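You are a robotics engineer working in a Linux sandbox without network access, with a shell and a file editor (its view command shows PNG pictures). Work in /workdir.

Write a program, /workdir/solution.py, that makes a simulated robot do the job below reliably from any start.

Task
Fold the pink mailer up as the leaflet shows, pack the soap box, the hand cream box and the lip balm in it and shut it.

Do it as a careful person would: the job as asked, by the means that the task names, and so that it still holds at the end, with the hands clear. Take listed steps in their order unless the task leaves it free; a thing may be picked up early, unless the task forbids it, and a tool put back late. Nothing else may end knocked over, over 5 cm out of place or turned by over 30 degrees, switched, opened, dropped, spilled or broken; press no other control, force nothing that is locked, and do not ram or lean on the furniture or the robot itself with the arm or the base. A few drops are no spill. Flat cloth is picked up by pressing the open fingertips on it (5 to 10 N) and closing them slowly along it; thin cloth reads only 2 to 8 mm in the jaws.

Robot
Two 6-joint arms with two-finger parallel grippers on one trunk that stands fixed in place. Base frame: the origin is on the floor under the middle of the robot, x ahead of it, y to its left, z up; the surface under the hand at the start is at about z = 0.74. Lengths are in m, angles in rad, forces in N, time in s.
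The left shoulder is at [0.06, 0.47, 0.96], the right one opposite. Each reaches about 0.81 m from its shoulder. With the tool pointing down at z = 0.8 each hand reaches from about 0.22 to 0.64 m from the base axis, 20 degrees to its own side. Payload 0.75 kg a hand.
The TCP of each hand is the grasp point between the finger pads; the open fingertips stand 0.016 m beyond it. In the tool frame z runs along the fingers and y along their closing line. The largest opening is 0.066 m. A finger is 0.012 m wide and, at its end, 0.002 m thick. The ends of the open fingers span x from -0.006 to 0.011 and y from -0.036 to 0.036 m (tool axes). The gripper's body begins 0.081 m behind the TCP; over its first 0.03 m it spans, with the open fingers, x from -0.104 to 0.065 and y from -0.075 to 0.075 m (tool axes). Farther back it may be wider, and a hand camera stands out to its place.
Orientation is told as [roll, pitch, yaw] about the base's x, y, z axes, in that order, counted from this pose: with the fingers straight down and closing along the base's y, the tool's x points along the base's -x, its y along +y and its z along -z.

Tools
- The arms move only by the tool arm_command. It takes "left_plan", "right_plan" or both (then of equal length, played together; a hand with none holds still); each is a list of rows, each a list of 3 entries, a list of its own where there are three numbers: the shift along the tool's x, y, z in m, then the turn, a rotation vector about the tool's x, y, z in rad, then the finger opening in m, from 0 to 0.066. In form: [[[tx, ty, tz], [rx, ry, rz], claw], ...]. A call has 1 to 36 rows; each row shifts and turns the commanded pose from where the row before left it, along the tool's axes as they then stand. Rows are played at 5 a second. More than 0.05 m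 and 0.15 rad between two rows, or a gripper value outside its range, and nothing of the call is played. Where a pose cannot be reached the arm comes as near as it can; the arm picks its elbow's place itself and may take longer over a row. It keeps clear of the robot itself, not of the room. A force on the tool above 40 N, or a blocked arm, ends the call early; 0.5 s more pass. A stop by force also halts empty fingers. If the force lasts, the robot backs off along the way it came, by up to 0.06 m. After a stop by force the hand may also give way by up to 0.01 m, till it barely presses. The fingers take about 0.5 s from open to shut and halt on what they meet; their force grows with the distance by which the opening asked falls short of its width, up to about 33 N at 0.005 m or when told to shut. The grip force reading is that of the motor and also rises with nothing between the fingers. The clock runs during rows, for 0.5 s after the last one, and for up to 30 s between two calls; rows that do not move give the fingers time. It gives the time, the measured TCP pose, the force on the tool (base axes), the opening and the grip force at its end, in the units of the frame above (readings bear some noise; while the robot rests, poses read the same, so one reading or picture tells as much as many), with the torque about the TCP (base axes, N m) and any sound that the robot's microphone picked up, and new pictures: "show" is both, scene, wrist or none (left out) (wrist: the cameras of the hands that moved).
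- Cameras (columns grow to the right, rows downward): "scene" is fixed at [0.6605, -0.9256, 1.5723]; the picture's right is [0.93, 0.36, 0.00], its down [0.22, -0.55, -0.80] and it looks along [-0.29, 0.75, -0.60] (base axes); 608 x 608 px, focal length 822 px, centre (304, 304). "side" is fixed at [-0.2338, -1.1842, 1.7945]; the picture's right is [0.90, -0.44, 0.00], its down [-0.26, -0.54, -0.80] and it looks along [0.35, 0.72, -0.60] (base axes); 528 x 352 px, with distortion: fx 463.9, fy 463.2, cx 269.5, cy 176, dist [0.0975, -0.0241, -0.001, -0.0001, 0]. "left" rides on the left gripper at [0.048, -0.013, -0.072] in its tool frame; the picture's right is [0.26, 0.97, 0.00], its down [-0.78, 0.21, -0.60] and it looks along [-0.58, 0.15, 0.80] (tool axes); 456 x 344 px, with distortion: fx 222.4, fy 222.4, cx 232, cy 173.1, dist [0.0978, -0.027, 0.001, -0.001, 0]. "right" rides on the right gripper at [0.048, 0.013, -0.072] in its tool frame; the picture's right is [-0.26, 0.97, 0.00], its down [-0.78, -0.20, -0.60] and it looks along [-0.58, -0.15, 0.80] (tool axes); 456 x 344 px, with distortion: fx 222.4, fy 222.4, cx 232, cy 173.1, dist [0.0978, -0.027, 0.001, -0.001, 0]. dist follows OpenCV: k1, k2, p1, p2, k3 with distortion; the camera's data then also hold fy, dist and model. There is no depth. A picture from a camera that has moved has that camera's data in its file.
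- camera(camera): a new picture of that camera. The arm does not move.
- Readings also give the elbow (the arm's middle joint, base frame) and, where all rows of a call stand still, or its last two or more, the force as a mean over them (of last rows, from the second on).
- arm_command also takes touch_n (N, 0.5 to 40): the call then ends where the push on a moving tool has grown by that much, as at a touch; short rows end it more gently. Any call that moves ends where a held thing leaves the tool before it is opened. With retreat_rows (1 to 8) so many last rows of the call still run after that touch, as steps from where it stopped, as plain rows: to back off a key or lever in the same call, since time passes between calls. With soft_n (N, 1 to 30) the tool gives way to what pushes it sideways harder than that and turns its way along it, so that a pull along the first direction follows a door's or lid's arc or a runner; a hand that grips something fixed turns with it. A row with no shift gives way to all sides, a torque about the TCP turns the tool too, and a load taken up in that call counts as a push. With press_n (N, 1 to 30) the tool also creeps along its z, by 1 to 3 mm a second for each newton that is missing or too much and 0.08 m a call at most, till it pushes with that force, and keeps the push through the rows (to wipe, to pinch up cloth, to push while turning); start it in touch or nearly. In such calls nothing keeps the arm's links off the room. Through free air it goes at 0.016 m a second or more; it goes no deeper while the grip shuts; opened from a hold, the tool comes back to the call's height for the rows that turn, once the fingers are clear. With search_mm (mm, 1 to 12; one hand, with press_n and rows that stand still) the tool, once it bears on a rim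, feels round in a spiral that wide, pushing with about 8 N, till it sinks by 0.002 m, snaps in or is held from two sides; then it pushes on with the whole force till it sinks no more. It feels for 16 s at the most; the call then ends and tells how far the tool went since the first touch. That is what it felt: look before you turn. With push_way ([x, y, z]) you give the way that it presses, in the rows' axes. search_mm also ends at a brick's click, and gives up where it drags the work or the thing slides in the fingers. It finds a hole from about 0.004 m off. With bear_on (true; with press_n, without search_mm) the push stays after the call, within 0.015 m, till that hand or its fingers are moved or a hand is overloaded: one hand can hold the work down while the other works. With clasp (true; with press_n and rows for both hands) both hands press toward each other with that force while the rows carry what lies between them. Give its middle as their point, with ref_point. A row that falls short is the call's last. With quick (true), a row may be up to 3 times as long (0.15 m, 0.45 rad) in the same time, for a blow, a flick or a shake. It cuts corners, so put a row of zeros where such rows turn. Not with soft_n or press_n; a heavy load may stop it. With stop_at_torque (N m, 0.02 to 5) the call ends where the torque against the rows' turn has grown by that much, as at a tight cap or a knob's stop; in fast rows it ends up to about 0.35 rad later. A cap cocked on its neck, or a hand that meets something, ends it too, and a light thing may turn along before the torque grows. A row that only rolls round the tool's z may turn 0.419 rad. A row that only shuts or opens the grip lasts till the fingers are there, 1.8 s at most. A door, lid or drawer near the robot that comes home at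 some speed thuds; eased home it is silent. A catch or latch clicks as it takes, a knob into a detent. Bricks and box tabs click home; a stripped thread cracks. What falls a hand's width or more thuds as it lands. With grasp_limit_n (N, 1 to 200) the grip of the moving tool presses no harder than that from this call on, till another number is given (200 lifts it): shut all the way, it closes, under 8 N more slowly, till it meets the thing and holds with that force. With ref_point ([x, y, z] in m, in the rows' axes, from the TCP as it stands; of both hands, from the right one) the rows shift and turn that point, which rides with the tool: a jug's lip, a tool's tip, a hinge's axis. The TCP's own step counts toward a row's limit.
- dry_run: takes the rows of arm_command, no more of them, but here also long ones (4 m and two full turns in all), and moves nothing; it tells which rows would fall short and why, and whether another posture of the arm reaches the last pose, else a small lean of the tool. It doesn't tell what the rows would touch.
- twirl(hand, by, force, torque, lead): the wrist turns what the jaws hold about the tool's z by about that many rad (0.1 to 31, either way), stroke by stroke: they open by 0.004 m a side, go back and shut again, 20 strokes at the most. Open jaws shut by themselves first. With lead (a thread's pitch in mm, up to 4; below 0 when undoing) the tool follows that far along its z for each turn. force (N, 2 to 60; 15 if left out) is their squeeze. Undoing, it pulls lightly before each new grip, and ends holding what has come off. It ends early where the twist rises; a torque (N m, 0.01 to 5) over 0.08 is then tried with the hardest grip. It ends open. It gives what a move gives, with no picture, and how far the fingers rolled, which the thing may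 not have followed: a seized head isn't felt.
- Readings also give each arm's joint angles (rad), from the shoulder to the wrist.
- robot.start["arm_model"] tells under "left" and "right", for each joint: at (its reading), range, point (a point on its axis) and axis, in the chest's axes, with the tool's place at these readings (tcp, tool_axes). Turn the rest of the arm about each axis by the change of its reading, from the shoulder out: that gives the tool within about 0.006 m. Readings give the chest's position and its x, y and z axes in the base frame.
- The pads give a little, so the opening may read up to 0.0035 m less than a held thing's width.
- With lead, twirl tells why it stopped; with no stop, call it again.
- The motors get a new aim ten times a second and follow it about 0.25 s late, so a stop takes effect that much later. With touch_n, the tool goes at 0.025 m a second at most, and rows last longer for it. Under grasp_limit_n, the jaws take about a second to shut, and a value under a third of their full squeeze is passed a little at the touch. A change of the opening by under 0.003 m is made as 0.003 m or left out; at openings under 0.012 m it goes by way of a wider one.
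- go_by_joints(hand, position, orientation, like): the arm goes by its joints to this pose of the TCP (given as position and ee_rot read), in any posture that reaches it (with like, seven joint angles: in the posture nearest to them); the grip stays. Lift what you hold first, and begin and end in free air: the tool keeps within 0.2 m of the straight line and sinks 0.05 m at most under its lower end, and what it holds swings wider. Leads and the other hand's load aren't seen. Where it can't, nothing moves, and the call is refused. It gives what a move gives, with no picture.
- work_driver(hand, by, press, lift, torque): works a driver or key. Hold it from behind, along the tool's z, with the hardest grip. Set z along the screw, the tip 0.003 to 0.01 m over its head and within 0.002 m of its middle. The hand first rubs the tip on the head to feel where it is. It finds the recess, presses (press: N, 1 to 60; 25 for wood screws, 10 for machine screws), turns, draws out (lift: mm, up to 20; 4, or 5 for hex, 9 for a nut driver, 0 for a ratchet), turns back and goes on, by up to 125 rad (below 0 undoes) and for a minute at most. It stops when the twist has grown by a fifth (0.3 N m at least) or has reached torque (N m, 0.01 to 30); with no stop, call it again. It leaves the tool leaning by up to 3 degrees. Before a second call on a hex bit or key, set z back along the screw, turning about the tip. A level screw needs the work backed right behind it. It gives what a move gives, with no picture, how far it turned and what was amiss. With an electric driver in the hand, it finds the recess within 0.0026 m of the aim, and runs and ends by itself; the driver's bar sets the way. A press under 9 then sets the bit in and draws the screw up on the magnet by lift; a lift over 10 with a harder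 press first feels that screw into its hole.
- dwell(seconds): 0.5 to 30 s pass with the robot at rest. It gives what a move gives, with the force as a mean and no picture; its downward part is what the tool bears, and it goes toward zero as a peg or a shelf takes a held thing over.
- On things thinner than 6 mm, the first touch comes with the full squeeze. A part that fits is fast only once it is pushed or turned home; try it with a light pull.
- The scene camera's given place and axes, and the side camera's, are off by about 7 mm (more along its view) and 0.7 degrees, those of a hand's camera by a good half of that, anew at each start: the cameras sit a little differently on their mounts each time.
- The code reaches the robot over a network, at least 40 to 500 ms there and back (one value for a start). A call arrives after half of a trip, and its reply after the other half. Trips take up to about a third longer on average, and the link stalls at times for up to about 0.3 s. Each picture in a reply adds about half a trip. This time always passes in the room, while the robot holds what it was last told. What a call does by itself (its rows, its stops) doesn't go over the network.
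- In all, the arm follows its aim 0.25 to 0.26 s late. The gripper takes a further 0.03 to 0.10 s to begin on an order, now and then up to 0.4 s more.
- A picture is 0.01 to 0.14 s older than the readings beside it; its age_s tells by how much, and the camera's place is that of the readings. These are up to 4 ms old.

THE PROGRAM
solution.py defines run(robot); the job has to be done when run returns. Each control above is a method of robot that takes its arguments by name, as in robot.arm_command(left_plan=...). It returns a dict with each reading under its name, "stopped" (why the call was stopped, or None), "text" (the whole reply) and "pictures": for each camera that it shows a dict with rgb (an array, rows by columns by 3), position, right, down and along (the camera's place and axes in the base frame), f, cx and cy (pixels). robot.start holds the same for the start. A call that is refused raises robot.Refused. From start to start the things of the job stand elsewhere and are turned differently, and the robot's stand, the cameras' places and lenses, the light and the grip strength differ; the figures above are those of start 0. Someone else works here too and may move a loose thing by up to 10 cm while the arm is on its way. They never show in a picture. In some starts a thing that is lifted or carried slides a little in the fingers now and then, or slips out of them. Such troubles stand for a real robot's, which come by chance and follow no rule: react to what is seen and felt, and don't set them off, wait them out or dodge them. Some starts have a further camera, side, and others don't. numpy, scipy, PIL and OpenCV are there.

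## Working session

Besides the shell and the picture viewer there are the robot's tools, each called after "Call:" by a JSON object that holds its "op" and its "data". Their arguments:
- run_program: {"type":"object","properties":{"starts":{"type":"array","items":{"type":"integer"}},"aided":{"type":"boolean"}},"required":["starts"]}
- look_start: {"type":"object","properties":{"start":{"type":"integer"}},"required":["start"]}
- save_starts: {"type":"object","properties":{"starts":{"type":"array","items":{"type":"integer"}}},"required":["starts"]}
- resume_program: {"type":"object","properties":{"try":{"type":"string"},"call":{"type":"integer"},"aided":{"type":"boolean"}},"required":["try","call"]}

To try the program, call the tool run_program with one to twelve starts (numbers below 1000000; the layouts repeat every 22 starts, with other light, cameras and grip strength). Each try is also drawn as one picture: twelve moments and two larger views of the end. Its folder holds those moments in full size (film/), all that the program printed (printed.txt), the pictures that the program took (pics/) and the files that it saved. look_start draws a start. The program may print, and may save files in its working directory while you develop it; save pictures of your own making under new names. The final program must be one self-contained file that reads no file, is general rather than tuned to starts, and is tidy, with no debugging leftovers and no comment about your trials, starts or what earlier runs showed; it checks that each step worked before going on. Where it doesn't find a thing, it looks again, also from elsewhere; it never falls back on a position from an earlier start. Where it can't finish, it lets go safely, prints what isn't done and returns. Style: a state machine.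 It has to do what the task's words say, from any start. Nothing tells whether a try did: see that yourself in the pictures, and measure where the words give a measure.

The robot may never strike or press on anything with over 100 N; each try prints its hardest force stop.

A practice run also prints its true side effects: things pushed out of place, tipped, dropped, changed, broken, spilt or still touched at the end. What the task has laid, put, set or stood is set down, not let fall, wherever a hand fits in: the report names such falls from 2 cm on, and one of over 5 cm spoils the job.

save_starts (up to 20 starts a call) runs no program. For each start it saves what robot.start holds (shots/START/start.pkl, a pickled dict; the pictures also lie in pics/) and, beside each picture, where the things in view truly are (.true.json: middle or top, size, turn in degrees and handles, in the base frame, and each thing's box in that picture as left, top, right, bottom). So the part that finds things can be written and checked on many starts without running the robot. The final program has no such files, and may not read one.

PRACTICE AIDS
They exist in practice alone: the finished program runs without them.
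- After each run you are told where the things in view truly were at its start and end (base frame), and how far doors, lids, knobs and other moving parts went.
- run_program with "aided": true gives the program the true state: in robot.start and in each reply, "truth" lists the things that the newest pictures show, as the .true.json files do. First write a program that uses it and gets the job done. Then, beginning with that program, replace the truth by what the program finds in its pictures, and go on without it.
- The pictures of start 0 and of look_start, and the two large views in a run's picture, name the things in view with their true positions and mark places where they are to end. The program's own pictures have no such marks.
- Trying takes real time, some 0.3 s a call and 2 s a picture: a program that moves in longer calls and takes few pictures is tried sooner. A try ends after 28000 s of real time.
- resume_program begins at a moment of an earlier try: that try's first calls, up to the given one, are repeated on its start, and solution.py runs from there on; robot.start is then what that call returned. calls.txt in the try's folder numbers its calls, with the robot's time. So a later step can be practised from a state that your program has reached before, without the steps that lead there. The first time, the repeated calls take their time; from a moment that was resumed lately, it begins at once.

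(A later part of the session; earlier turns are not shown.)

```bash
cd /workdir && cat src/e_eyes.py src/f_bench.py src/i_job.py
```

```text
# ---------------------------------------------------------------- looking

PLAY = np.radians([0.15, 0.2, 0.2, 0.7, 0.5, 0.5])


class Eyes:
    """Takes pictures and keeps the cameras' true poses."""

    def __init__(self, robot, hands):
        self.robot, self.hands = robot, hands
        self.room = {name: None for name in ('scene', 'side') if name in robot.start['pictures']}
        self.in_tool = {}
        for arm in hands.left, hands.right:
            tcp, axes, _ = arm.forward(arm.joints)
            position, camera = View(robot.start['pictures'][arm.hand]).given
            self.in_tool[arm] = (position - tcp) @ axes, axes.T @ camera

    def from_room(self):
        views = []
        for name, pose in self.room.items():
            views.append(View(self.robot.camera(camera=name)['pictures'][name]))
            views[-1].name, views[-1].arm, views[-1].pose = name, None, pose or views[-1].given
        return views

    def from_hand(self, arm):
        reply = self.robot.camera(camera=arm.hand)
        view = View(reply['pictures'][arm.hand])
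        tcp, axes, _ = arm.forward(arm.joints)
        view.name, view.arm, view.joints, view.gap = arm.hand, arm, arm.joints, arm.gap
        view.in_tool = (view.given[0] - tcp) @ axes, axes.T @ view.given[1]
        view.pose = self.hand_camera(view, arm.offsets)
        return view

    @staticmethod
    def hand_camera(view, offsets):
        tcp, axes, _ = view.arm.forward(view.joints + offsets)
        position, turned = nudged(view.in_tool, view.arm.mount)
        return tcp + axes @ position, axes @ turned

    def calibrate(self, views, blank):
        """Measures the errors of arms and cameras against the flat blank. Gives the blank's place, or None."""
        arms = self.hands.left, self.hands.right
        for arm in arms:
            mount = fit_mount([view for view in views if view.arm is arm])
            if mount is None:
                return None
            arm.mount = mount
        measured = []
        for view in views:
            rough = self.hand_camera(view, view.arm.offsets) if view.arm else view.given
            sigmas = [0.012] * 3 + [0.05 if view.arm else 0.015] * 3
            reaches = (40, 30, 24, 16, 10, 6, 4, 3) if view.arm else (20, 14, 10, 6, 4, 3)
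            fit = refine([view], lambda p: (blank, [nudged(rough, p)]), sigmas, reaches)
            if fit.share > 0.6 and fit.agree > 60:
                if view.arm:
                    tcp, _, jacobian = view.arm.forward(view.joints)
                    jacobian[:3] += np.cross(jacobian[3:].T, rough[0] - tcp).T
                    spread = (jacobian * PLAY ** 2) @ jacobian.T + np.diag([0.0007] * 3 + [0.002] * 3) ** 2
                else:
                    spread = np.diag([0.008] * 3 + [0.012] * 3) ** 2
                whiten = np.linalg.inv(np.linalg.cholesky(fit.covariance + spread))
                measured.append((view, nudged(rough, fit.values), whiten))
        if any(sum(view.arm is arm for view, _, _ in measured) < 3 for arm in arms):
            return None

        def carried(pose, change):
            return blank.origin + vec(*change[:2], 0) + rz(change[2]) @ (pose[0] - blank.origin), rz(change[2]) @ pose[1]

        def residuals(x):
            offsets = dict(zip(arms, (x[3:9], x[9:15])))
            out = [x[3:] / np.radians(2)]
            for view, pose, whiten in measured:
                model = self.hand_camera(view, offsets[view.arm]) if view.arm else view.given
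                seen = carried(pose, x)
                out.append(whiten @ np.r_[model[0] - seen[0], rotvec_of(model[1] @ seen[1].T)])
            for arm in arms:
                joints = np.mean([view.joints for view in views if view.arm is arm], axis=0)
                out.append(arm.forward(joints)[2][:3] @ offsets[arm] / 0.006)
            return np.concatenate(out)

        x = least_squares(residuals, np.zeros(15), loss='soft_l1', f_scale=2, x_scale='jac').x
        for arm, offsets in zip(arms, (x[3:9], x[9:15])):
            arm.calibrated = offsets
            arm.set_offsets(offsets)
        self.room.update({view.name: carried(pose, x) for view, pose, _ in measured if not view.arm})
        return blank.moved(*x[:3])

    def track(self, views, mailer, slack, folds):
        """Fits the mailer's place (known within slack, m) and the named folds (each known within a range of degrees)."""
        folds = folds or {}
        first = 3 + len(folds)
        for name, (low, high) in folds.items():
            if high - low > 30:
                guesses = [mailer.folded({name: angle}) for angle in np.arange(low, high + 1, 6.0)]
                mailer = max(guesses, key=lambda guess: overlap(views, guess) - abs(guess.folds[name] - mailer.folds[name]))

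        def state_of(p):
            changes = p[first:].reshape(-1, 6)
            poses = [self.hand_camera(view, view.arm.calibrated + change) if view.arm else nudged(view.pose, change)
                     for view, change in zip(views, changes)]
            return mailer.moved(*p[:3]).folded({name: mailer.folds[name] + d for name, d in zip(folds, p[3:])}), poses

        sigmas = [slack, slack, slack * 400] + [min(10, (high - low) / 2) for low, high in folds.values()]
        for view in views:
            sigmas += list(PLAY) if view.arm else [0.001] * 6 if self.room[view.name] else [0.008] * 6
        fit = refine(views, state_of, sigmas, (30, 22, 16, 10, 6, 4, 3))
        return state_of(fit.values)[0], fit

    def adopt(self, views, fit):
        """Takes over what a fit of track says about the errors of the arms in their present postures."""
        for view, change in zip(views, fit.values[-6 * len(views):].reshape(-1, 6)):
            if view.arm and fit.share > 0.6:
                view.arm.set_offsets(view.arm.calibrated + change)
                view.pose = self.hand_camera(view, view.arm.offsets)
# ---------------------------------------------------------------- moves that all steps share

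WORK_X, WORK_Y = 0.402, 0.02
PLATFORM = np.array([(0.18, y, z) for y in np.arange(-0.6, 0.6, 0.02) for z in (0.79, 0.81, 0.83)])


class Bench:
    """What the robot knows of the table, and its basic moves. Places, directions and forces are told in the mailer's frame."""

    def __init__(self, robot):
        self.robot = robot
        self.hands = Hands(robot)
        self.eyes = Eyes(robot, self.hands)
        self.arms = self.left, self.right = self.hands.left, self.hands.right
        self.mailer = None
        self.far = None     # how far ahead the blank reached: the leaflet's stand may begin just beyond
        self.items, self.clutter = {}, np.zeros((0, 3))
        self.attempt = 0    # how often the present step has been tried before

    def note_folds(self, folds):
        self.mailer = self.mailer.folded(folds)

    def at(self, place, wrist, closing, gap=OPEN, finger=0, push=(0, 0, 0)):
        return Aim(self.mailer.point(*place), self.mailer.axes @ tool_axes(wrist, closing), gap, finger, self.mailer.axes @ push)

    def on(self, panel, folds, place, wrist, closing, gap, finger=0, push=(0, 0, 0)):
        """An aim that rides on a panel; its place and directions are told on the flat blank, from the card's middle plane."""
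        R, t = self.mailer.folded(folds).frames()[panel]
        return Aim(R @ place / 1000 + t, R @ tool_axes(wrist, closing), gap, finger, self.mailer.axes @ push)

    def against(self, panel, folds, place, wrist, closing, gap, finger=0, force=0, off=0):
        """An aim with a fingertip on a panel's outer face (place on the flat blank), which pushes square to it."""
        R, t = self.mailer.folded(folds).frames()[panel]
        return Aim(R @ vec(*place, -CARD / 2 - off) / 1000 + t, self.mailer.axes @ tool_axes(wrist, closing), gap, finger, R[:, 2] * force)

    def beside(self, aim, u, v, w):
        return aim.shifted(self.mailer.axes @ vec(u, v, w) / 1000)

    @staticmethod
    def parked(arm):
        return Aim(vec(0.32, 0.3 * arm.side, 0.98), DOWN, OPEN)

    def obstacles(self, but=None):
        things = [self.mailer] + [item for name, item in self.items.items() if name != but]
        points = np.vstack([self.clutter, PLATFORM, face_points(self.mailer)] + [rim_points(thing)[::3] for thing in things])
        return points[points[:, 2] > TABLE + 0.008]

    def move_clear(self, arm, goal, rises, but=None, **options):
        """Takes the lowest of the clear ways up, across and down to the goal."""
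        start, obstacles, ways = arm.aim.relaxed(), self.obstacles(but), []
        turning_place = vec(0.33, 0.27 * arm.side, 0)
        for rise, detour in product(rises, (False, True)):
            height = max(start.point[2], goal.point[2], TABLE + rise)
            stops = [start] + [start._replace(point=turning_place), goal._replace(point=turning_place)] * detour + [goal]
            aims = arm.route([aim._replace(point=vec(*aim.point[:2], height)) for aim in stops] + [goal])
            room = min(a.toward(b, share).clearance(obstacles) for a, b in zip(aims[:-2], aims[1:]) for share in (0.25, 0.5, 0.75, 1))
            ways.append((room, aims))
            if room > 0.02:
                break
        self.hands.travel(arm, *max(ways, key=lambda way: way[0])[1], **options)

    def bear(self, arm, force):
        """Aims at where the fingertip has got to, so that it presses down with just that force."""
        arm.trim = np.zeros(6)
        self.hands.go(arm, arm.aim._replace(point=arm.where(arm.aim.finger).point, push=vec(0, 0, -force)))

    def insist(self, arm, ways, limit=22):
        """Leads the aim on, along those of the mailer's axes that are marked, until the hand has got to where it was sent."""
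        goal = arm.aim.tcp
        for _ in range(4):
            miss = self.mailer.axes @ ((goal - arm.where().tcp) @ self.mailer.axes * ways)
            if np.linalg.norm(miss) < 0.003 or np.linalg.norm(arm.force) > limit:
                break
            self.hands.go(arm, arm.aim.shifted(miss * min(0.8, 0.008 / np.linalg.norm(miss))), step=0.004)

    def land(self, arm, aim, force):
        """Lowers a fingertip onto the surface at the aim and presses on it."""
        self.hands.travel(arm, self.beside(aim, 0, 0, 8), step=0.02)
        self.hands.settle(arm)
        for depth in range(1, 14, 2):
            self.hands.go(arm, self.beside(aim, 0, 0, -depth), step=0.004)
            if arm.lag()[2] < -0.0032:
                break
        else:
            raise Mishap('a fingertip found nothing to press on')
        log('   land', depth, arm.lag() * 1000, arm.force)
        self.bear(arm, force)
        log('   borne', force, arm.lag() * 1000, arm.force)
        if force > 12 and arm.lag()[2] > 0.003 and arm.force[2] < force / 2:
            raise Mishap('a fingertip slid off the card')

    def hold(self, arm, u, v, wrist, closing, force):
        """Holds the card down on the table with the tips of the shut fingers."""
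        aim = self.at((u, v, CARD), wrist, closing, 0)
        self.hands.travel(arm, self.beside(arm.aim, 0, 0, 40), self.beside(aim, 0, 0, 50))
        self.land(arm, aim, force)

    def let_go(self, arm, height):
        self.hands.go(arm, arm.aim.relaxed(), self.beside(arm.aim.relaxed(), 0, 0, height), step=0.015)

    def pinch(self, aims):
        """Shuts the fingers on the card."""
        self.hands.play({arm: [aim._replace(gap=0)] for arm, aim in aims.items()}, rest=3, grasp_limit_n=200)
        st(self, 'pinched', *aims)
        if any(not 0.0008 < arm.gap < 0.008 for arm in aims):
            raise Mishap('the fingers missed the card')

    def withdraw(self, arm, gap, distance):
        """Lets go, and backs out along the fingers."""
        free = arm.where()._replace(gap=arm.aim.gap)
        self.hands.go(arm, free, free._replace(gap=gap), rest=2)
        self.hands.go(arm, arm.aim.drawn_back(distance))

    def viewpoint(self, arm, target, toward_camera, distance):
        """The aim at which a hand's camera looks at the target (base frame), with the fingers hanging below it."""
        along = -unit(toward_camera)
        down = unit(vec(0, 0, -1) + along * along[2])
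        position, axes = self.eyes.in_tool[arm]
        tool = np.column_stack([np.cross(-down, along), -down, along]) @ axes.T
        return Aim(target - along * distance + tool @ (FINGERTIP - position), tool, OPEN)

    def look(self, arms, slack, folds=None, shapes=()):
        """Measures the mailer's place, known within slack (m), and the named folds, each known within a range. Gives the views.

        shapes are sets of folds of which the likeliest is taken to begin with.
        """
        views = self.eyes.from_room() + [self.eyes.from_hand(arm) for arm in arms]
        mailer = self.mailer
        for _ in range(2 if shapes else 1):
            mailer = max((mailer.folded(shape) for shape in shapes), key=partial(overlap, views), default=mailer)
            mailer, fit = self.eyes.track(views, mailer, slack, folds)
        if fit.share < 0.62 and len(arms) == 2:
            others = [self.eyes.track(views, guess, 0.015, folds) for guess in search_mailer(views, self.mailer)]
            mailer, fit = max([(mailer, fit)] + others, key=lambda found: found[1].agree)
        seen(self, mailer, fit, views)
        if fit.share < 0.45:
            raise Mishap('the mailer is not seen where it was')
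        self.eyes.adopt(views, fit)
        self.mailer = mailer
        return views

    def look_from(self, arm, slack, folds=None, slope=1.1):
        self.hands.travel(arm, self.viewpoint(arm, self.mailer.point(20, 60 * arm.side, 30), self.mailer.axes @ (-0.3, arm.side, slope), 0.28))
        self.look([arm], slack, folds)

    def look_around(self, folds=None, slack=0.01, shapes=(), from_front=False):
        ahead, aside = (-0.6, 0.42) if from_front else ((-0.3, -0.5, -0.15)[self.attempt % 3], 1)
        height = 100 if self.mailer.folds['right top'] > 80 else 30
        for arm in self.arms:
            self.hands.travel(arm, self.viewpoint(arm, self.mailer.point(20, 0, height), (ahead, aside * arm.side, 1.1), 0.33))
        return self.look(self.arms, slack, folds, shapes)

    def survey(self):
        """Finds the flat blank, and measures the errors of the arms and cameras against it."""
        for arm in self.arms:
            self.hands.travel(arm, self.parked(arm))
        views = self.eyes.from_room()
        if self.attempt == 0:
            blank = search_blank(views + [View(picture) for picture in self.robot.start['pictures'].values()])
        else:
            for arm in self.arms:
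                self.hands.travel(arm, self.viewpoint(arm, vec(0.3 + 0.03 * self.attempt, 0, TABLE), (0, 0.6 * arm.side, 1), 0.4))
            blank = search_blank(views + [self.eyes.from_hand(arm) for arm in self.arms])
            self.hands.travel_both({arm: self.parked(arm) for arm in self.arms})
        if blank is None:
            raise Mishap('the mailer is not in sight')
        self.far = min(self.far or 1, rim_points(blank)[:, 0].max())
        for arm in self.arms:
            s = arm.side
            for (x, y, z), wrist, closing in (((30, 150, 170), (0.4, 0.1, 1), (0, 1, 0)), ((-20, 90, 130), (0.1, 0.6, 1), (0, 1, 0)),
                                              ((0, 90, 150), (-0.3, 0.1, 1), (s, 0, 0)), ((60, 170, 170), (0.1, 0.2, 1), (s, 0, 0))):
                self.hands.travel(arm, Aim(blank.origin + vec(x, s * y, z) / 1000, tool_axes(vec(1, s, 1) * wrist, closing), OPEN))
                views.append(self.eyes.from_hand(arm))
            self.hands.travel(arm, self.parked(arm))
        if shifted_between(views[0], self.eyes.from_room()[0], blank):
            raise Mishap('the mailer was moved while it was measured')
        self.mailer = self.eyes.calibrate(views, blank)
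# ---------------------------------------------------------------- the job, as a state machine

TRIES = 5


class State(NamedTuple):
    act: Callable       # does the step
    check: Callable     # looks, and tells whether the step is done
    then: str           # the next state if it is
    otherwise: str = '' # and if it is not: this one again, unless another is named


class Job(Packing):
    def __init__(self, robot):
        super().__init__(robot)
        self.state, self.tries = 'find the mailer', Counter()

    @property
    def troubles(self):
        return Mishap, self.robot.Refused, np.linalg.LinAlgError

    def states(self):
        left, right = self.arms
        lid = {'lid': (-20, 10), 'left wing': (0, 30)}

        def stand(folds, least):
            return partial(self.folds_stand, folds, least)

        def ears(arm):
            names = [f'{arm.hand} {wall} ear' for wall in ('front', 'back')]
            return stand({'front': (65, 95), 'back': (36, 90)} | dict.fromkeys(names, (-18, 102)), dict.fromkeys(names, 62))

        def flap(arm):
            return stand({f'{arm.hand} outer': (0, 45)}, {f'{arm.hand} outer': 9})

        return {
            'find the mailer': State(self.survey, lambda: self.mailer is not None, 'find the things to pack'),
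            'find the things to pack': State(self.scan, lambda: len(self.items) == len(SHAPES), 'make room'),
            'make room': State(self.make_room, self.room_made, 'lay the blank straight', 'find the things to pack'),
            'lay the blank straight': State(self.lay_straight, lambda: abs(self.mailer.yaw) < 6, "lift the lid's wing"),
            "lift the lid's wing": State(self.lift_wing_if_flat, stand({'left wing': (0, 50)}, {'left wing': 12}), 'raise the back wall'),
            'raise the back wall': State(self.raise_back, stand({'back': (0, 70), 'lid': (-10, 10), 'left wing': (0, 40)}, {'back': 30}),
                                         'fold the back wall', "lift the lid's wing"),
            'fold the back wall': State(self.fold_back, stand({'back': (20, 92)} | lid, {'back': 64}), 'fold the front wall'),
            'fold the front wall': State(self.fold_front, stand({'front': (0, 96), 'back': (62, 90), 'left front ear': (-25, 5),
                                                                 'right front ear': (-25, 5)} | lid, {'front': 72}), 'fold the left ears'),
            'fold the left ears': State(partial(self.fold_ears, left), ears(left), 'fold the right ears'),
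            'fold the right ears': State(partial(self.fold_ears, right), ears(right), 'lift the right side'),
            'lift the right side': State(partial(self.lift_flap, right), flap(right), 'lift the left side'),
            'lift the left side': State(partial(self.lift_flap, left), flap(left), 'lock the left wall'),
            'lock the left wall': State(partial(self.fold_wall, left), partial(self.wall_stands, left), 'lock the right wall'),
            'lock the right wall': State(partial(self.fold_wall, right), partial(self.wall_stands, right), 'press the walls home'),
            'press the walls home': State(self.seat_walls, partial(self.wall_stands, right), 'pack the soap box', 'lock the right wall'),
            'pack the soap box': State(partial(self.pack, 'soap box'), partial(self.is_packed, 'soap box'), 'pack the hand cream box'),
            'pack the hand cream box': State(partial(self.pack, 'hand cream box'), partial(self.is_packed, 'hand cream box'), 'pack the lip balm'),
            'pack the lip balm': State(partial(self.pack, 'lip balm'), partial(self.is_packed, 'lip balm'), "fold the lid's wings in"),
            "fold the lid's wings in": State(self.fold_wings_if_out, self.wings_are_in, 'shut the lid'),
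            'shut the lid': State(self.shut_lid, self.lid_is_shut, 'done', "fold the lid's wings in"),
        }

    def folds_stand(self, folds, least):
        self.look_around(folds)
        return all(self.mailer.folds[name] >= angle for name, angle in least.items())

    def make_room(self):
        for name in sorted(self.in_the_way(), key=lambda name: self.room_from_folding(self.items[name])):
            self.move_aside(name)

    def room_made(self):
        return len(self.items) == len(SHAPES) and (self.attempt >= 2 or not self.in_the_way())

    def lay_straight(self):
        self.look_around()
        self.slide_to(self.flat_place())

    def lift_wing_if_flat(self):
        if self.mailer.folds['left wing'] < 12:
            self.slide_to(self.flat_place())
            self.lift_wing()

    def wall_stands(self, arm):
        """A wall that is not locked springs open. One that stands without having clicked is pressed once more before it counts."""
        names = [f'{arm.hand} {part}' for part in WALL]
        sprung = [(outer, top, inner) for outer in range(10, 81, 10) for top, inner in ((0, 0), (32, 12), (56, 8), (44, 62))]
        self.look_around({'back': (62, 92), 'lid': (-15, 5), names[0]: (80, 100)}, shapes=[dict(zip(names, folds)) for folds in sprung + [(90, 90, 90)]])
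        if self.mailer.folds[names[0]] < 80:
            self.locked.discard(arm)
        elif arm in self.locked or self.attempt and self.mailer.folds[names[2]] > 80:
            self.note_locked(arm)
        return arm in self.locked

    def is_packed(self, name):
        views = self.look_around({'lid': (-15, 5), 'left wing': (0, 20), 'right wing': (-5, 10)})
        if seen_in_box(views, name, self.mailer):
            self.packed.add(name)
        return name in self.packed

    def wings_are_in(self):
        self.look_around({'lid': (-12, 90), 'left wing': (0, 90), 'right wing': (0, 90)}, from_front=True)
        return not self.wings_out()

    def wings_out(self):
        lid, wing = self.mailer.folds['lid'], min(self.mailer.folds[f'{hand} wing'] for hand in SIDE)
        return lid < 24 or wing < (72 if lid < 62 else 35)

    def fold_wings_if_out(self):
        if self.wings_out():
            self.fold_wings()

    def lid_is_shut(self):
        self.look_around({'lid': (20, 92), 'tuck': (-6, 108)})
        if self.mailer.folds['lid'] > 75:
            self.look_from(self.left, 0.003, {'lid': (75, 95)}, slope=0.55)
        return self.mailer.folds['lid'] > 85 and self.mailer.folds['tuck'] > 75

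    def back_off(self):
        """Sets down what is held, lets go of the card and draws both hands clear."""
        loaded = self.hands.loaded
        if loaded and loaded.gap > 0.01:
            with suppress(*self.troubles):
                self.hands.go(loaded, loaded.aim._replace(point=vec(*loaded.aim.point[:2], TABLE + 0.003)), step=0.01, touch_n=8)
        self.hands.loaded = None
        for arm in sorted(self.arms, key=lambda arm: -arm.aim.push[2]):
            near = np.vstack([face_points(self.mailer), self.obstacles()]) if self.mailer else PLATFORM
            with suppress(*self.troubles):
                if arm.where().clearance(near) < 0.03 or arm.where().point[2] < TABLE + 0.08:
                    self.withdraw(arm, arm.gap + 0.012 * (arm.gap > 0.0008), 0.09)
            with suppress(*self.troubles):
                if self.mailer:
                    self.move_clear(arm, self.parked(arm), (0.12, 0.25))

    def guarded(self, action):
        """Gives the action's result; after a mishap it backs off instead."""
        try:
            return action()
        except self.troubles as trouble:
            print(f'{self.state}: {trouble}')
            log('MISHAP', trouble)
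            self.back_off()
            return None

    def run(self):
        states = self.states()
        while self.state != 'done' and self.tries[self.state] < TRIES:
            save(self)
            state, self.attempt = states[self.state], self.tries[self.state]
            self.tries[self.state] += 1
            self.guarded(state.act)
            self.state = state.then if self.guarded(state.check) else state.otherwise or self.state
        self.back_off()
        if self.state != 'done':
            print('Not done:', ', '.join(list(states)[list(states).index(self.state):]))


def run(robot):
    Job(robot).run()
```

```bash
cd /workdir && sed -n 1,270p src/g_fold.py
```

```text
# ---------------------------------------------------------------- folding

WALL = 'outer', 'top', 'inner'


class Folding(Bench):
    """The steps of the leaflet. A crease springs back by about a third, so each is folded too far and held for a while."""

    def __init__(self, robot):
        super().__init__(robot)
        self.locked = set()     # the arms on whose side the tabs have clicked home

    def flat_place(self):
        return min(0.345, self.far - 0.272)

    def work_place(self):
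        return min(WORK_X, self.far - 0.145)

    def press_on_card(self, arm):
        """Puts a fingertip on a small panel far to the side: only from there does it turn the blank."""
        start, s = self.mailer, arm.side
        u, v = (82, 128 * s) if start.folds['back'] < 5 else (0, 146 * s)
        toward_shoulder = vec(SHOULDER[0], SHOULDER[1] * s, TABLE) - start.point(u, v, 0)
        lean = np.interp(np.linalg.norm(toward_shoulder), (0.4, 0.65), (-0.1, 0.35))
        self.hold(arm, u, v, (vec(0.05, 0.15 * s, 1) + lean * unit(toward_shoulder)) @ start.axes, (0, 1, 0) @ start.axes, 7)

    def slide_to(self, x):
        """Drags the mailer until it lies straight at x, with a fingertip of each hand pressed on it."""
        for _ in range(4):
            start = self.mailer
            way = vec(x - start.x, WORK_Y - start.y, -start.yaw)
            if np.abs(way / (0.012, 0.018, 6)).max() < 1:
                return
            paths = {}
            for arm in self.arms:
                self.press_on_card(arm)
                points = [start.moved(*way * share).point(*start.local(arm.aim.point)) for share in np.linspace(0, 1, 7)]
                paths[arm] = [arm.aim._replace(point=b, push=arm.aim.push + 3 * unit(b - a)) for a, b in zip(points, points[1:])]
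            self.hands.play(paths, step=0.008)
            self.mailer = start.moved(*way)
            st(self, 'slid', *self.arms)
            for arm in self.arms:
                self.bear(arm, 3)
            for arm in self.arms:
                self.let_go(arm, 50)
            self.look_around(slack=0.02)
        raise Mishap('the mailer does not slide to its place')

    def set_box(self, y):
        """Unless the open box stands straight at y, takes it by a side wall and slides it there."""
        arm, strayed = self.left, vec(self.mailer.x - WORK_X, self.mailer.y - y, self.mailer.yaw) / (0.015, 0.03, 7)
        aim = partial(self.at, (-15, 95, 40), (-0.25, 0, 1), (0, -1, 0))
        if np.abs(strayed).max() > 1 and self.mailer.folds['lid'] < 10:
            self.move_clear(arm, aim(0.034).drawn_back(0.06), (0.1, 0.2, 0.3))
            self.hands.go(arm, aim(0.034), step=0.015)
            self.hands.go(arm, aim(0), grasp_limit_n=15)
            self.mailer = Mailer(WORK_X, y, 0, self.mailer.folds)
            self.hands.go(arm, aim(0), step=0.008)
            self.withdraw(arm, 0.03, 0.08)
            self.look_around(slack=0.02)

    def lift_edge(self, arm, u, v, width, angle):
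        """Lifts a flap that lies flat by the friction of a fingertip on its edge, so that its crease keeps it off the table."""
        inward, up, force = vec(0, -arm.side, 0), vec(0, 0, 1), 11

        def aim(place, push=(0, 0, 0)):
            return self.at(place, up - 0.33 * inward, (0, 1, 0), OPEN, arm.side, push)

        start = aim(vec(u, v, 0.5) - 8 * inward)
        self.hands.travel(arm, self.beside(start, 0, 0, 50))
        self.land(arm, start, 6)
        edge = vec(u, v, self.mailer.local(arm.aim.point)[2])
        self.hands.go(arm, *[aim(edge + depth * inward, push * inward - 6 * up) for depth, push in ((0, 2), (2, force / 2 + 1), (2, force + 1))],
                      step=0.003, rest=1)
        st(self, 'at edge', arm)
        hinge = self.mailer.local(arm.where(arm.side).point) + width * inward
        self.hands.go(arm, *[aim(hinge + width * (up * np.sin(a) - inward * np.cos(a)) + 5 * up, force * inward * np.cos(a / 1.3))
                             for a in np.radians(np.linspace(0, angle, 8))], step=0.005)
        here = arm.where(arm.side)
        self.hands.go(arm, self.beside(here, 0, 12 * arm.side, 10), self.beside(here, 0, 42 * arm.side, 10), step=0.015)

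    def lift_panel(self, arm, name, *edge):
        for _ in range(3):
            self.lift_edge(arm, *edge)
            self.let_go(arm, 40)
            self.look_from(arm, 0.006, {name: (0, 48)})
            if self.mailer.folds[name] > 8:
                break

    # The back wall has no edge to take it by: it is worked through the lid's left wing.

    def lift_wing(self):
        self.hold(self.right, 150, -50, (np.interp(self.mailer.x, (0.26, 0.34), (-0.12, -0.35)), -0.45, 1), (1, -0.8, 0), 24)
        self.look_from(self.left, 0.006)
        self.lift_panel(self.left, 'left wing', 184, 140.5, 53, 50)
        self.let_go(self.right, 40)

    def on_wing(self, grip, back, lid, wing, pull=0, down=0, gap=0, off=0):
        """The left hand with a finger under the wing; grip is the place along it, the fingers' slant and that finger."""
        place, slant, finger = grip
        return self.on('left wing', {'back': back, 'lid': lid, 'left wing': wing}, (place, 98, -CARD / 2 - off), (slant, 1, 0),
                       (0, 0, -finger), gap, finger, (-pull, 0, -down))

    def pinch_wing(self, grip, angle):
        arm, folds, (place, slant, _) = self.left, self.mailer.folds, grip
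        aim = partial(self.on_wing, grip, folds['back'], folds['lid'], angle)
        under, rise = aim(gap=OPEN, off=2), -9 if folds['back'] > 20 else 3
        outside = under._replace(point=self.on('lid', {}, (place + 25 * slant, 152, rise), (0, 1, 0), (0, 0, 1), 0).point)
        self.hands.travel(arm, self.beside(outside, 0, 20, 50), outside)
        self.hands.settle(arm)
        self.hands.go(arm, under, step=0.01)
        self.hands.go(arm, *[aim(gap=gap, off=4) for gap in (0.05, 0.035, 0.02, 0.014)])
        self.hands.settle(arm)
        self.pinch({arm: aim()})

    def bend_wing(self, grip, *steps):
        self.hands.go(self.left, *[self.on_wing(grip, *step) for step in steps], step=0.01)
        self.note_folds(dict(zip(('back', 'lid', 'left wing'), steps[-1])))
        st(self, f'{steps[-1]}', self.left)
        if self.left.gap < 0.0008:
            raise Mishap('the wing slipped out of the fingers')

    def drop_wing(self):
        self.hands.go(self.left, self.left.aim.told_by(0)._replace(gap=0.03), rest=2)
        self.hands.go(self.left, self.left.aim.drawn_back(0.075))

    def raise_back(self):
        """Gives the back wall its first bend, and draws the mailer, which is shorter now, away from the robot."""
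        grip, carried = (172, 0.2, 1), (45, 0, 10)
        near = np.interp(self.mailer.x, (0.26, 0.3), (1, 0))
        self.hold(self.right, 15 * near - 10, -20 * near - 125, (0.1 * near - 0.08, -0.42, 1), (0, 1, 0), 24)
        self.look_from(self.left, 0.006)
        self.pinch_wing(grip, 58)
        self.bend_wing(grip, (15, 0, 50), (30, 3, 42), (45, 6, 30, 0, 1), (60, 8, 22, 0, 3), (75, 8, 10, 0, 4), (88, 8, 0, 0, 5))
        self.hands.wait(3)
        self.bend_wing(grip, (75, 5, 5, 0, 3), (60, 2, 10), carried)
        self.let_go(self.right, 80)
        self.mailer = Mailer(self.work_place(), WORK_Y, 0, self.mailer.folds)
        self.hands.go(self.left, self.beside(self.on_wing(grip, *carried), 0, 0, 4), step=0.012)
        self.drop_wing()

    def fold_back(self):
        grip, holder = (145, 0.7, -1), self.right
        self.slide_to(self.work_place())
        self.hold(holder, -35, 10, (-0.8, -0.15, 1), (-0.87, 0.5, 0), 24)
        self.look_from(self.left, 0.006)
        self.pinch_wing(grip, 25)
        self.bend_wing(grip, (60, -5, 20, 1, 0), (75, -12, 15, 2, 2), (90, -18, 10, 3, 4), (105, -22, 5, 3, 6), (118, -24, 0, 2, 9))
        held = holder.aim.relaxed()
        way_out = self.beside(held, 0, -10, 18), self.beside(held, 5, -220, 30)
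        self.hands.go(holder, held, *way_out)
        self.bend_wing(grip, (130, -24, 0, 1, 9), (145, -24, 0, 1, 9))
        self.hands.wait(15)
        self.bend_wing(grip, (130, -24, 0, 1, 9), (116, -24, 0, 2, 9))
        self.hands.go(holder, way_out[0])
        self.land(holder, held, 24)
        self.bend_wing(grip, (105, -22, 0, 2, 5), (92, -14, 5, 1, 1), (81, -4, 10))
        self.drop_wing()
        self.hands.go(holder, held, *way_out)

    def prop_front(self):
        """Rocks the mailer back by its wing, and lets the front wall come down on a finger."""
        lifter, arm = self.arms
        self.pinch_wing((145, 0.7, -1), self.mailer.folds['left wing'])
        self.look_from(arm, 0.006)
        level, pivot = self.beside(lifter.aim, 0, 0, 1), self.mailer.point(HALF_DEPTH, 0, 0)

        def rocked(angle):
            rock = turn(self.mailer.axes[:, 1] * np.radians(angle))
            return level._replace(point=pivot + rock @ (level.point - pivot), axes=rock @ level.axes)

        prop = self.at((-105, 80, 1), (-0.42, -0.15, 1), (-1, 0, 0), OPEN, 1)
        steep = self.at((-128, 80, 7), (-0.22, -0.15, 1), (-1, 0, 0), OPEN, 1)
        self.hands.travel(arm, self.beside(prop, -10, -80, 125), self.beside(prop, -19, 0, 80))
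        self.hands.go(lifter, rocked(20), step=0.005)
        truth(self)
        self.hands.travel(arm, steep)
        self.hands.settle(arm)
        self.hands.go(arm, self.beside(prop, 0, 0, 3), prop._replace(push=vec(0, 0, -5)), step=0.004)
        self.bear(arm, 6)
        self.hands.go(lifter, rocked(9), step=0.004)
        self.drop_wing()
        truth(self)

    def fold_front(self):
        holder, arm = self.arms

        def aim(angle, force):
            lean, at_edge = np.interp(angle, (30, 60, 100, 142), (0.42, 0.33, 0.33, 0.55)), angle < 72
            return self.against('front', {'front': angle}, (-119 if at_edge else -106, 80), (-lean, -0.15, 1), (-1, 0, 0),
                                np.interp(angle, (20, 70), (OPEN, 0.032)), 1, force).drawn_back(-0.014 * at_edge)

        def sweep(*steps):
            aims = [aim(*step) for step in steps]
            self.hands.play({arm: aims, holder: [holder.aim._replace(push=vec(*-0.6 * pushing.push[:2], -22)) for pushing in aims]}, step=0.008)
            st(self, f'front {steps[-1]}', arm)

        self.slide_to(WORK_X)
        self.prop_front()
        self.hold(holder, -5, 150, (-0.06, 0.54, 1), (0, 1, 0), 22)
        sweep((19, 5), (32, 6), (45, 6))
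        sweep((60, 6), (75, 6), (90, 7), (108, 8))
        sweep((120, 8), (132, 9), (142, 10))
        truth(self)
        self.hands.wait(15)
        sweep((130, 7), (115, 4), (100, 2), (85, 0), (74, 0))
        self.let_go(arm, 60)
        self.hands.travel(arm, self.beside(arm.aim, 0, -160, 30))
        self.let_go(holder, 60)

    def hold_front(self, arm):
        """Takes the front wall between the whole length of the fingers, with their tips pressed on the base."""
        def aim(gap, height):
            return self.on('front', {'front': 88.5}, (-HALF_DEPTH - height, 35 * arm.side, 0), (-1, 0.15 * arm.side, 0), (0, 0, arm.side), gap)

        self.hands.travel(arm, self.beside(arm.aim, 0, 0, 40), aim(0.04, 100))
        self.hands.travel(arm, aim(0.04, 50), aim(0.022, 25))
        self.land(arm, aim(0.014, 1.5), 2)
        self.pinch({arm: arm.aim})
        self.bear(arm, 20)

    def fold_ear(self, arm, wall):
        s, name, back = arm.side, f'{arm.hand} {wall} ear', wall == 'back'
        start, standing = self.mailer.folds[name], self.mailer.folds[wall]

        def aim(angle, force=0, off=4):
            if back:
                guide = np.interp(angle, (start, 100), (standing, 82))
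                lean = np.interp(guide, (45, 76), (-0.05, -0.38))
                u, v = np.interp(angle, (60, 120), (max(84, 120 - 0.55 * standing), 76)), np.interp(angle, (0, 45), (134, 129))
            else:
                guide, lean, u, v = 88, np.interp(angle, (20, 110), (-0.26, 0.05)), -72, 133
            wrist = (lean, s * np.interp(angle, (50, 125), (0.85 if back else 0.8, 0.95)), 1)
            return self.against(name, {name: angle, wall: guide}, (u, v * s), wrist, (-0.77 * s, -0.64, 0), 0, 0, force, off)

        behind = aim(start, off=23 if back else 12)
        way_in = [(-60, 25, 80), (-40, 42, 15), (3, 40, 6)] if back else [(20, 0, 80), (-10, 0, 60)]
        self.hands.travel(arm, *[self.beside(behind, u, v * s, w) for u, v, w in way_in])
        self.hands.travel(arm, behind, step=0.012)
        st(self, 'behind', arm)
        self.hands.settle(arm)
        for angles in np.linspace(start, 70, 7), np.linspace(82, 140, 6):
            self.hands.go(arm, *[aim(angle, np.interp(angle, (start, start + 20, 140), (0, 2.5, 4))) for angle in angles], step=0.007)
        st(self, name, arm)
        truth(self, (arm.hand,))
        self.hands.wait(12)
        self.hands.go(arm, aim(120, 2), aim(100, 1), aim(80), aim(62), step=0.007)
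        self.hands.go(arm, self.beside(arm.aim, -10, 20 * s, 50))
        self.note_folds({name: 76 if back else 86})

    def fold_ears(self, arm):
        holder = self.hands.other(arm)
        self.slide_to(WORK_X)
        self.hold_front(holder)
        self.look_from(arm, 0.006, {'back': (55, 84)})
        for wall in 'back', 'front':
            if self.mailer.folds[f'{arm.hand} {wall} ear'] < 62:
                self.fold_ear(arm, wall)
        self.hands.travel(arm, self.beside(arm.aim, 0, 0, 80))
        self.withdraw(holder, 0.025, 0.1)

    def hold_base(self, arm):
        self.hold(arm, 3, 50 * arm.side, (-0.25, 0.07 * arm.side, 1), (0, -1, 0), 22)

    def leave_base(self, arm):
        free = arm.aim.relaxed()
        self.hands.go(arm, free, *[self.beside(free, u, v * arm.side, w) for u, v, w in ((-4, 15, 25), (-8, 27, 55), (-10, 29, 82), (-14, 64, 100))], step=0.015)

    def lift_flap(self, arm):
        holder = self.hands.other(arm)
```

```bash
cd /workdir && sed -n 270,520p src/g_fold.py
```

```text
        holder = self.hands.other(arm)
        self.hold_base(holder)
        self.look_from(arm, 0.006)
        self.lift_panel(arm, f'{arm.hand} outer', 0, 228.5 * arm.side, 130, 45)
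        self.leave_base(holder)

    def on_flap(self, arm, outer, roll, force):
        """The inner fingertip against the side flap, as that is raised and then bent over by the angle roll."""
        s, hand, stage = arm.side, arm.hand, outer + roll
        folds = {f'{hand} outer': outer, f'{hand} top': 0.82 * roll, f'{hand} inner': 0.18 * roll}
        wrist = (np.interp(stage, (20, 100, 165), (0.12, -0.1, -0.84)), s * np.interp(stage, (20, 70, 110, 165), (0.5, 0.42, 0.3, 0.03)), 1)
        twist = np.radians(np.interp(stage, (30, 90), (35, 0)))
        aim = self.against(f'{hand} inner', folds, (np.interp(stage, (100, 150), (8, 41)), s * (229 if roll < 15 else 196)), wrist,
                           (s * np.sin(twist), -np.cos(twist), 0), 0.048 if roll > 50 else 0, s, force, np.interp(roll, (0, 90), (2, 0)))
        if roll >= 15:
            return aim
        depth = np.interp(outer, (30, 80), (0.014, 0.038))
        bulk = (0.38 * depth - 0.001) * np.cos(twist) + (0.47 * depth + 0.005) * np.sin(twist)
        return aim.shifted(aim.axes @ vec(bulk * np.sin(twist), -s * bulk * np.cos(twist), depth))

    def astride(self, arm, outside, height, gap, inward=0, down=0, outer=90, tilt=0):
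        """The fingers to both sides of a side wall, told by the outer fingertip."""
        s = arm.side
        place = vec(43 - 30 * tilt, HALF_WIDTH, 0) + rx(outer - 90) @ vec(0, outside - HALF_WIDTH, height)
        return self.at(place * (1, s, 1), (-0.84 - 0.4 * tilt, s * tilt, 1), (0, -1, s * tilt), gap, -s, (0, -s * inward, -down))

    def raise_flap(self, arm):
        """Stands a side wall up and bends its inner half over, so that a downward push keeps it there."""
        outer, top, inner = (self.mailer.folds[f'{arm.hand} {part}'] for part in WALL)
        roll = top + inner if top + inner > 30 else 0
        if roll > 55:
            way_in = [self.astride(arm, 112, height, 0.058, 0, 0, outer, 0.7) for height in (125, 65)]
            sweep = [self.astride(arm, 111, 48, 0.058, 0, 0, outer, 0.7)]
            sweep += [self.astride(arm, 101, 47, 0.052, 2, 0, angle, 0.7) for angle in np.linspace(outer, 87, 4)]
            sweep += [self.astride(arm, 104, 50, 0.046, 0, 6)]
        else:
            outside = self.beside(self.on_flap(arm, outer, roll, 0), 0, 12 * arm.side, -3)
            way_in = [self.beside(outside, 0, 0, 90), outside]
            sweep = [self.on_flap(arm, angle, roll, 2) for angle in np.linspace(outer, 90, 7)]
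            sweep += [self.on_flap(arm, 89, angle, 5) for angle in np.linspace(roll, 75, 6)[1:]]
        self.hands.travel(arm, *way_in)
        self.hands.settle(arm)
        self.hands.go(arm, *sweep, step=0.008)
        self.note_folds({f'{arm.hand} {part}': angle for part, angle in zip(WALL, (85, 60, 35))})
        wlog(self, 'raised', arm)

    def right_back_wall(self, arm):
        """Holds the back wall by an ear, just short of upright: leaning either way, it would be in the way of the side wall's top."""
        s, name, start = arm.side, f'{arm.hand} back ear', self.mailer.folds['back']

        def aim(angle, gap, push=(0, 0, 0)):
            return self.on(name, {'back': angle, name: 86}, (93, 130 * s, 0), (1, 0.72 * s, 0), (0, 0, -s), gap, 0, push)

        def seen_angle():
            views = self.eyes.from_room() + [self.eyes.from_hand(arm) for arm in self.arms]
            mailer, _ = self.eyes.track(views, self.mailer, 0.004, {'back': (84, 96)})
            seen(self, mailer, _, views)
            log('   back', mailer.folds['back'], self.robot.all.get('pink mailer back wall', {}).get('now'), self.mailer.local(arm.where().point), arm.force)
            return mailer.folds['back']

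        self.hands.travel(arm, aim(start, 0.036).drawn_back(0.06))
        self.hands.settle(arm)
        self.hands.go(arm, aim(start, 0.036), step=0.012)
        self.pinch({arm: arm.aim})
        self.hands.go(arm, aim(min(start + 4, 90), 0, (-2, 0, -6)), aim(90, 0, (-2, 0, -10)), step=0.003)
        self.note_folds({'back': 90})
        held, hinge, upright = arm.where()._replace(gap=0, push=vec(0, 0, -3)), self.mailer.point(HALF_DEPTH, 0, 0), seen_angle()
        for angle in np.arange(4, 10.1, 1.5):
            rock = turn(self.mailer.axes[:, 1] * np.radians(angle))
            self.hands.go(arm, held._replace(point=hinge + rock @ (held.point - hinge), axes=rock @ held.axes))
            if seen_angle() < min(upright, 92.5) - 2.6:
                break

    def hold_wall(self, arm, place, wrist, force, closing=(0, 1, 0)):
        """Presses on the top of a side wall that is locked."""
        aim = partial(self.at, (place[0], place[1] * arm.side, 66), vec(1, arm.side, 1) * wrist, closing, 0)
        self.hands.travel(arm, self.beside(aim(), 0, 35 * wrist[1] * arm.side, 34 + 20 * wrist[1]), self.beside(aim(), 0, 5 * arm.side, 22))
        self.look([arm], 0.005)
        self.land(arm, aim(), force)

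    def note_locked(self, arm):
        self.locked.add(arm)
        self.note_folds({f'{arm.hand} {name}': 90 for name in WALL + ('front ear', 'back ear')} | {'front': 89, 'back': 89})

    def lock_wall(self, arm):
        """Rolls the inner wall down, shuts the wall between the fingers, and presses its tabs home with the gripper's rail."""
        clicks = self.hands.clicks
        self.hands.go(arm, self.astride(arm, 113, 56, 0.046, -1, 6), self.astride(arm, 103, 54, 0.036, 2, 7),
                      self.astride(arm, 100, 48, 0.03, 4.5, 7), step=0.003)
        wlog(self, 'rolled', arm)
        self.hands.go(arm, self.astride(arm, 100, 28, 0.03, 4, 4), self.astride(arm, 100, 21, 0.03, 3, 2), step=0.005)
        self.insist(arm, (0, 0, 1))
        wlog(self, 'low', arm)
        high = self.astride(arm, 100, 21, 0.01).told_by(0)._replace(gap=0)
        self.hands.go(arm, high, rest=5, grasp_limit_n=200)
        wlog(self, 'shut', arm)
        for gap in 0, 0.013, 0, 0.016, 0:
            self.hands.go(arm, self.beside(high, 0, 0, -8)._replace(gap=gap, push=vec(0, 0, -8)), step=0.003, rest=2, grasp_limit_n=7)
            for force in 15, 22:
                self.bear(arm, force)
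            wlog(self, f'pressed {gap}', arm)
            if self.hands.clicks > clicks:
                self.hands.go(arm, arm.aim._replace(gap=0.018))
                self.hands.wait(10)
                wlog(self, 'seated', arm)
                break
            self.hands.go(arm, arm.aim._replace(push=vec(0, 0, -8)), arm.aim._replace(gap=0, push=vec(0, 0, -4)), rest=3, grasp_limit_n=200)
            self.hands.go(arm, high, step=0.004)
        if self.hands.clicks > clicks:
            self.note_locked(arm)

    def fold_wall(self, arm):
        holder, hand = self.hands.other(arm), arm.hand
        outer = self.mailer.folds[f'{hand} outer']
        self.hold_base(holder)
        self.look_from(arm, 0.006, {f'{hand} outer': (outer - 12, outer + 12)})
        self.raise_flap(arm)
        self.leave_base(holder)
        if holder in self.locked:
            self.hold_wall(holder, (0, 95), (-0.55, 0.15, 1), 15)
        else:
            self.right_back_wall(holder)
        self.lock_wall(arm)
        if holder not in self.locked:
            self.withdraw(holder, 0.03, 0.07)
        self.withdraw(arm, 0.02, 0.1)
        if holder in self.locked:
            self.withdraw(holder, 0, 0.07)

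    def seat_walls(self):
        """Presses both side walls' tops level, with the fingertips' whole width across them."""
        for arm in self.arms:
            self.hold_wall(arm, (0, 94), (-0.4, 0, 1), 17, closing=(-arm.side, 0, 0))
        self.hands.wait(3)
        for arm in self.arms[::-1]:
            wlog(self, 'top pressed', arm)
            self.withdraw(arm, 0, 0.07)

    def fold_wings(self):
        """Takes both wings from above, folds them in and lowers the lid till they stand between the side walls."""
        def aim(arm, lid, wing, gap=0, inward=0, down=0, slant=0.2):
            s, name = arm.side, f'{arm.hand} wing'
            return self.on(name, {'lid': lid, name: wing}, (189, 113.5 * s, 0), (1, 0.27 * s, np.interp(wing, (40, 95), (0, -slant))),
                           (0, 0, -s), gap, 0, (0, -s * inward, -down))

        def leave(arm):
            self.withdraw(arm, 0.024, 0.025)
            self.hands.go(arm, self.beside(arm.aim, -35, 0, 28), self.beside(arm.aim, -35, 50 * arm.side, 42), step=0.01, touch_n=15)
            self.hands.go(arm, self.beside(arm.aim, 0, 50 * arm.side, 15))

        self.set_box(WORK_Y)
        folds = self.mailer.folds
        around = {arm: aim(arm, folds['lid'], folds[f'{arm.hand} wing'], 0.038) for arm in self.arms}
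        for arm in self.arms:
            self.move_clear(arm, around[arm].drawn_back(0.06), (0.2, 0.28))
        self.hands.play({arm: [around[arm]] for arm in self.arms}, step=0.015)
        for arm in self.arms:
            self.hands.settle(arm)
        self.pinch(around)
        steps = ((-5, 25, 0, 0, 2), (-5, 50, 0, 2, 3), (0, 75, 0, 4, 4), (3, 102, 0, 6, 5), (15, 102, 0, 6, 5), (25, 100, 0, 6, 4),
                 (35, 96, 0, 4, 4), (45, 92, 0, 1, 4), (58, 92, 0, 0, 4))
        self.hands.play({arm: [aim(arm, *step) for step in steps] for arm in self.arms}, step=0.006)
        st(self, 'wings', *self.arms)
        truth(self, ('scene', 'left', 'right'))
        self.hands.wait(20)
        self.note_folds({'lid': 56, 'left wing': 90, 'right wing': 90})
        self.hands.go(self.left, aim(self.left, 57, 90, 0, 0, 4, 0), step=0.006)
        self.hands.go(self.left, self.left.where()._replace(gap=0, push=vec(0, 0, -4)))
        leave(self.right)
        truth(self)
        self.look_from(self.right, 0.006)
        self.hold_wall(self.right, (-10, 95), (-0.2, 0.75, 1), 15)
        leave(self.left)
        self.withdraw(self.right, 0, 0.08)
        self.note_folds({'lid': 35, 'left wing': 88, 'right wing': 88})

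    def crease_tuck(self):
        arm, lid, tuck = self.left, self.mailer.folds['lid'], self.mailer.folds['tuck']

        def aim(lid, tuck, force=0, gap=0):
            push = ry(-90 - lid - tuck) @ vec(-force, 0, 0.3 * force)
            return self.on('tuck', {'lid': lid, 'tuck': tuck}, (272, 58, 0), (0.1, 1, 0), (0, 0, 1), gap, 0, push)

        self.hands.travel(arm, aim(lid, tuck, gap=0.045).drawn_back(0.07))
        self.hands.go(arm, aim(lid, tuck, gap=0.04), step=0.015)
        self.pinch({arm: arm.aim})
        self.hands.go(arm, aim(min(lid, 45), max(tuck, 20), 2), *[aim(40, angle, 4) for angle in (45, 62, 80, 96)], step=0.006)
        st(self, 'tuck', arm)
        truth(self, ('scene', 'left'))
        self.hands.wait(15)
        self.hands.go(arm, aim(38, 74), aim(35, 57), step=0.008)
        self.withdraw(arm, 0.03, 0.07)
        self.note_folds({'lid': 38, 'tuck': 52})

    def on_lid(self, panel, lid, tuck, force=0, down=0, off=0):
        """The left hand as a fork: its near finger on the tuck, or its far one on the lid."""
        u, lean, gap, finger = (264, 0.27, 0.047, 1) if panel == 'tuck' else (182, 0.05, OPEN, -1)
        aim = self.against(panel, {'lid': lid, 'tuck': tuck}, (u, 25), (-lean, 0.1, 1), (-1, 0, 0), gap, finger, force, off)
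        return aim._replace(push=aim.push - (0, 0, down))

    def tuck_in(self):
        """One finger bends the tuck in behind the front wall, while the other pushes the lid down.

        The lid is kept on its way down: unless it pushes back, the fingertip slides up the tuck instead of bending it.
        """
        arm, on_tuck = self.left, partial(self.on_lid, 'tuck')
        self.look_from(arm, 0.005, {'lid': (25, 70), 'tuck': (20, 80)})
        lid, tuck = self.mailer.folds['lid'], self.mailer.folds['tuck']
        self.hands.travel(arm, on_tuck(lid, tuck, off=50), on_tuck(lid, tuck, off=8))
        self.hands.settle(arm)
        bent = 118 + 4 * (self.attempt % 3)
        steps = (lid, tuck, 0), ((lid + 52) / 2, tuck + 6, 0.5), (51, 72, 1.5), (53, 86, 2), (54, 100, 2), (54, bent, 2)
        self.hands.go(arm, *[on_tuck(*step) for step in steps], step=0.004)
        st(self, 'tuck bent', arm)
        self.look([arm], 0.003, {'lid': (48, 72), 'tuck': (95, 120)}, shapes=[{'lid': 54, 'tuck': 112}, {'lid': 64, 'tuck': 85}, {'lid': 69, 'tuck': 52}])
        if self.mailer.folds['tuck'] < 98:
            raise Mishap('the fingertip slid off the tuck')
        self.hands.go(arm, on_tuck(60, bent, 2, 1), on_tuck(67, bent - 2, 2, 3), step=0.004)
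        self.insist(arm, (0, 0, 1), 14)
        st(self, 'tuck in', arm)
        truth(self, ('scene', 'left'))
        u, _, w = self.mailer.local(arm.where(1).point)
        if u < -HALF_DEPTH or w > 82:
            raise Mishap('the tuck did not go in behind the front wall')

    def shut_lid(self):
        (arm, holder), on_lid = self.arms, partial(self.on_lid, 'lid')
        self.hold_wall(holder, (-10, 95), (-0.2, 0.75, 1), 22)
        self.look_from(arm, 0.005, {'lid': (25, 90)})
        if self.mailer.folds['lid'] > 62 and self.mailer.folds['tuck'] > 82:
            self.hands.travel(arm, on_lid(self.mailer.folds['lid'], 90, off=40))
        else:
            self.crease_tuck()
            self.tuck_in()
        self.hands.go(arm, on_lid(73, 90, 3), on_lid(82, 90, 5), on_lid(90, 90, 10), step=0.004)
        self.insist(arm, (0, 0, 1))
        self.bear(arm, 15)
        st(self, 'lid', arm)
        if self.mailer.local(arm.where(-1).point)[2] > HEIGHT + 11:
            raise Mishap('the lid does not go down')
        self.hands.wait(20)
        self.withdraw(holder, 0, 0.08)
        self.let_go(arm, 80)
        self.note_folds({'lid': 90, 'tuck': 89})
```

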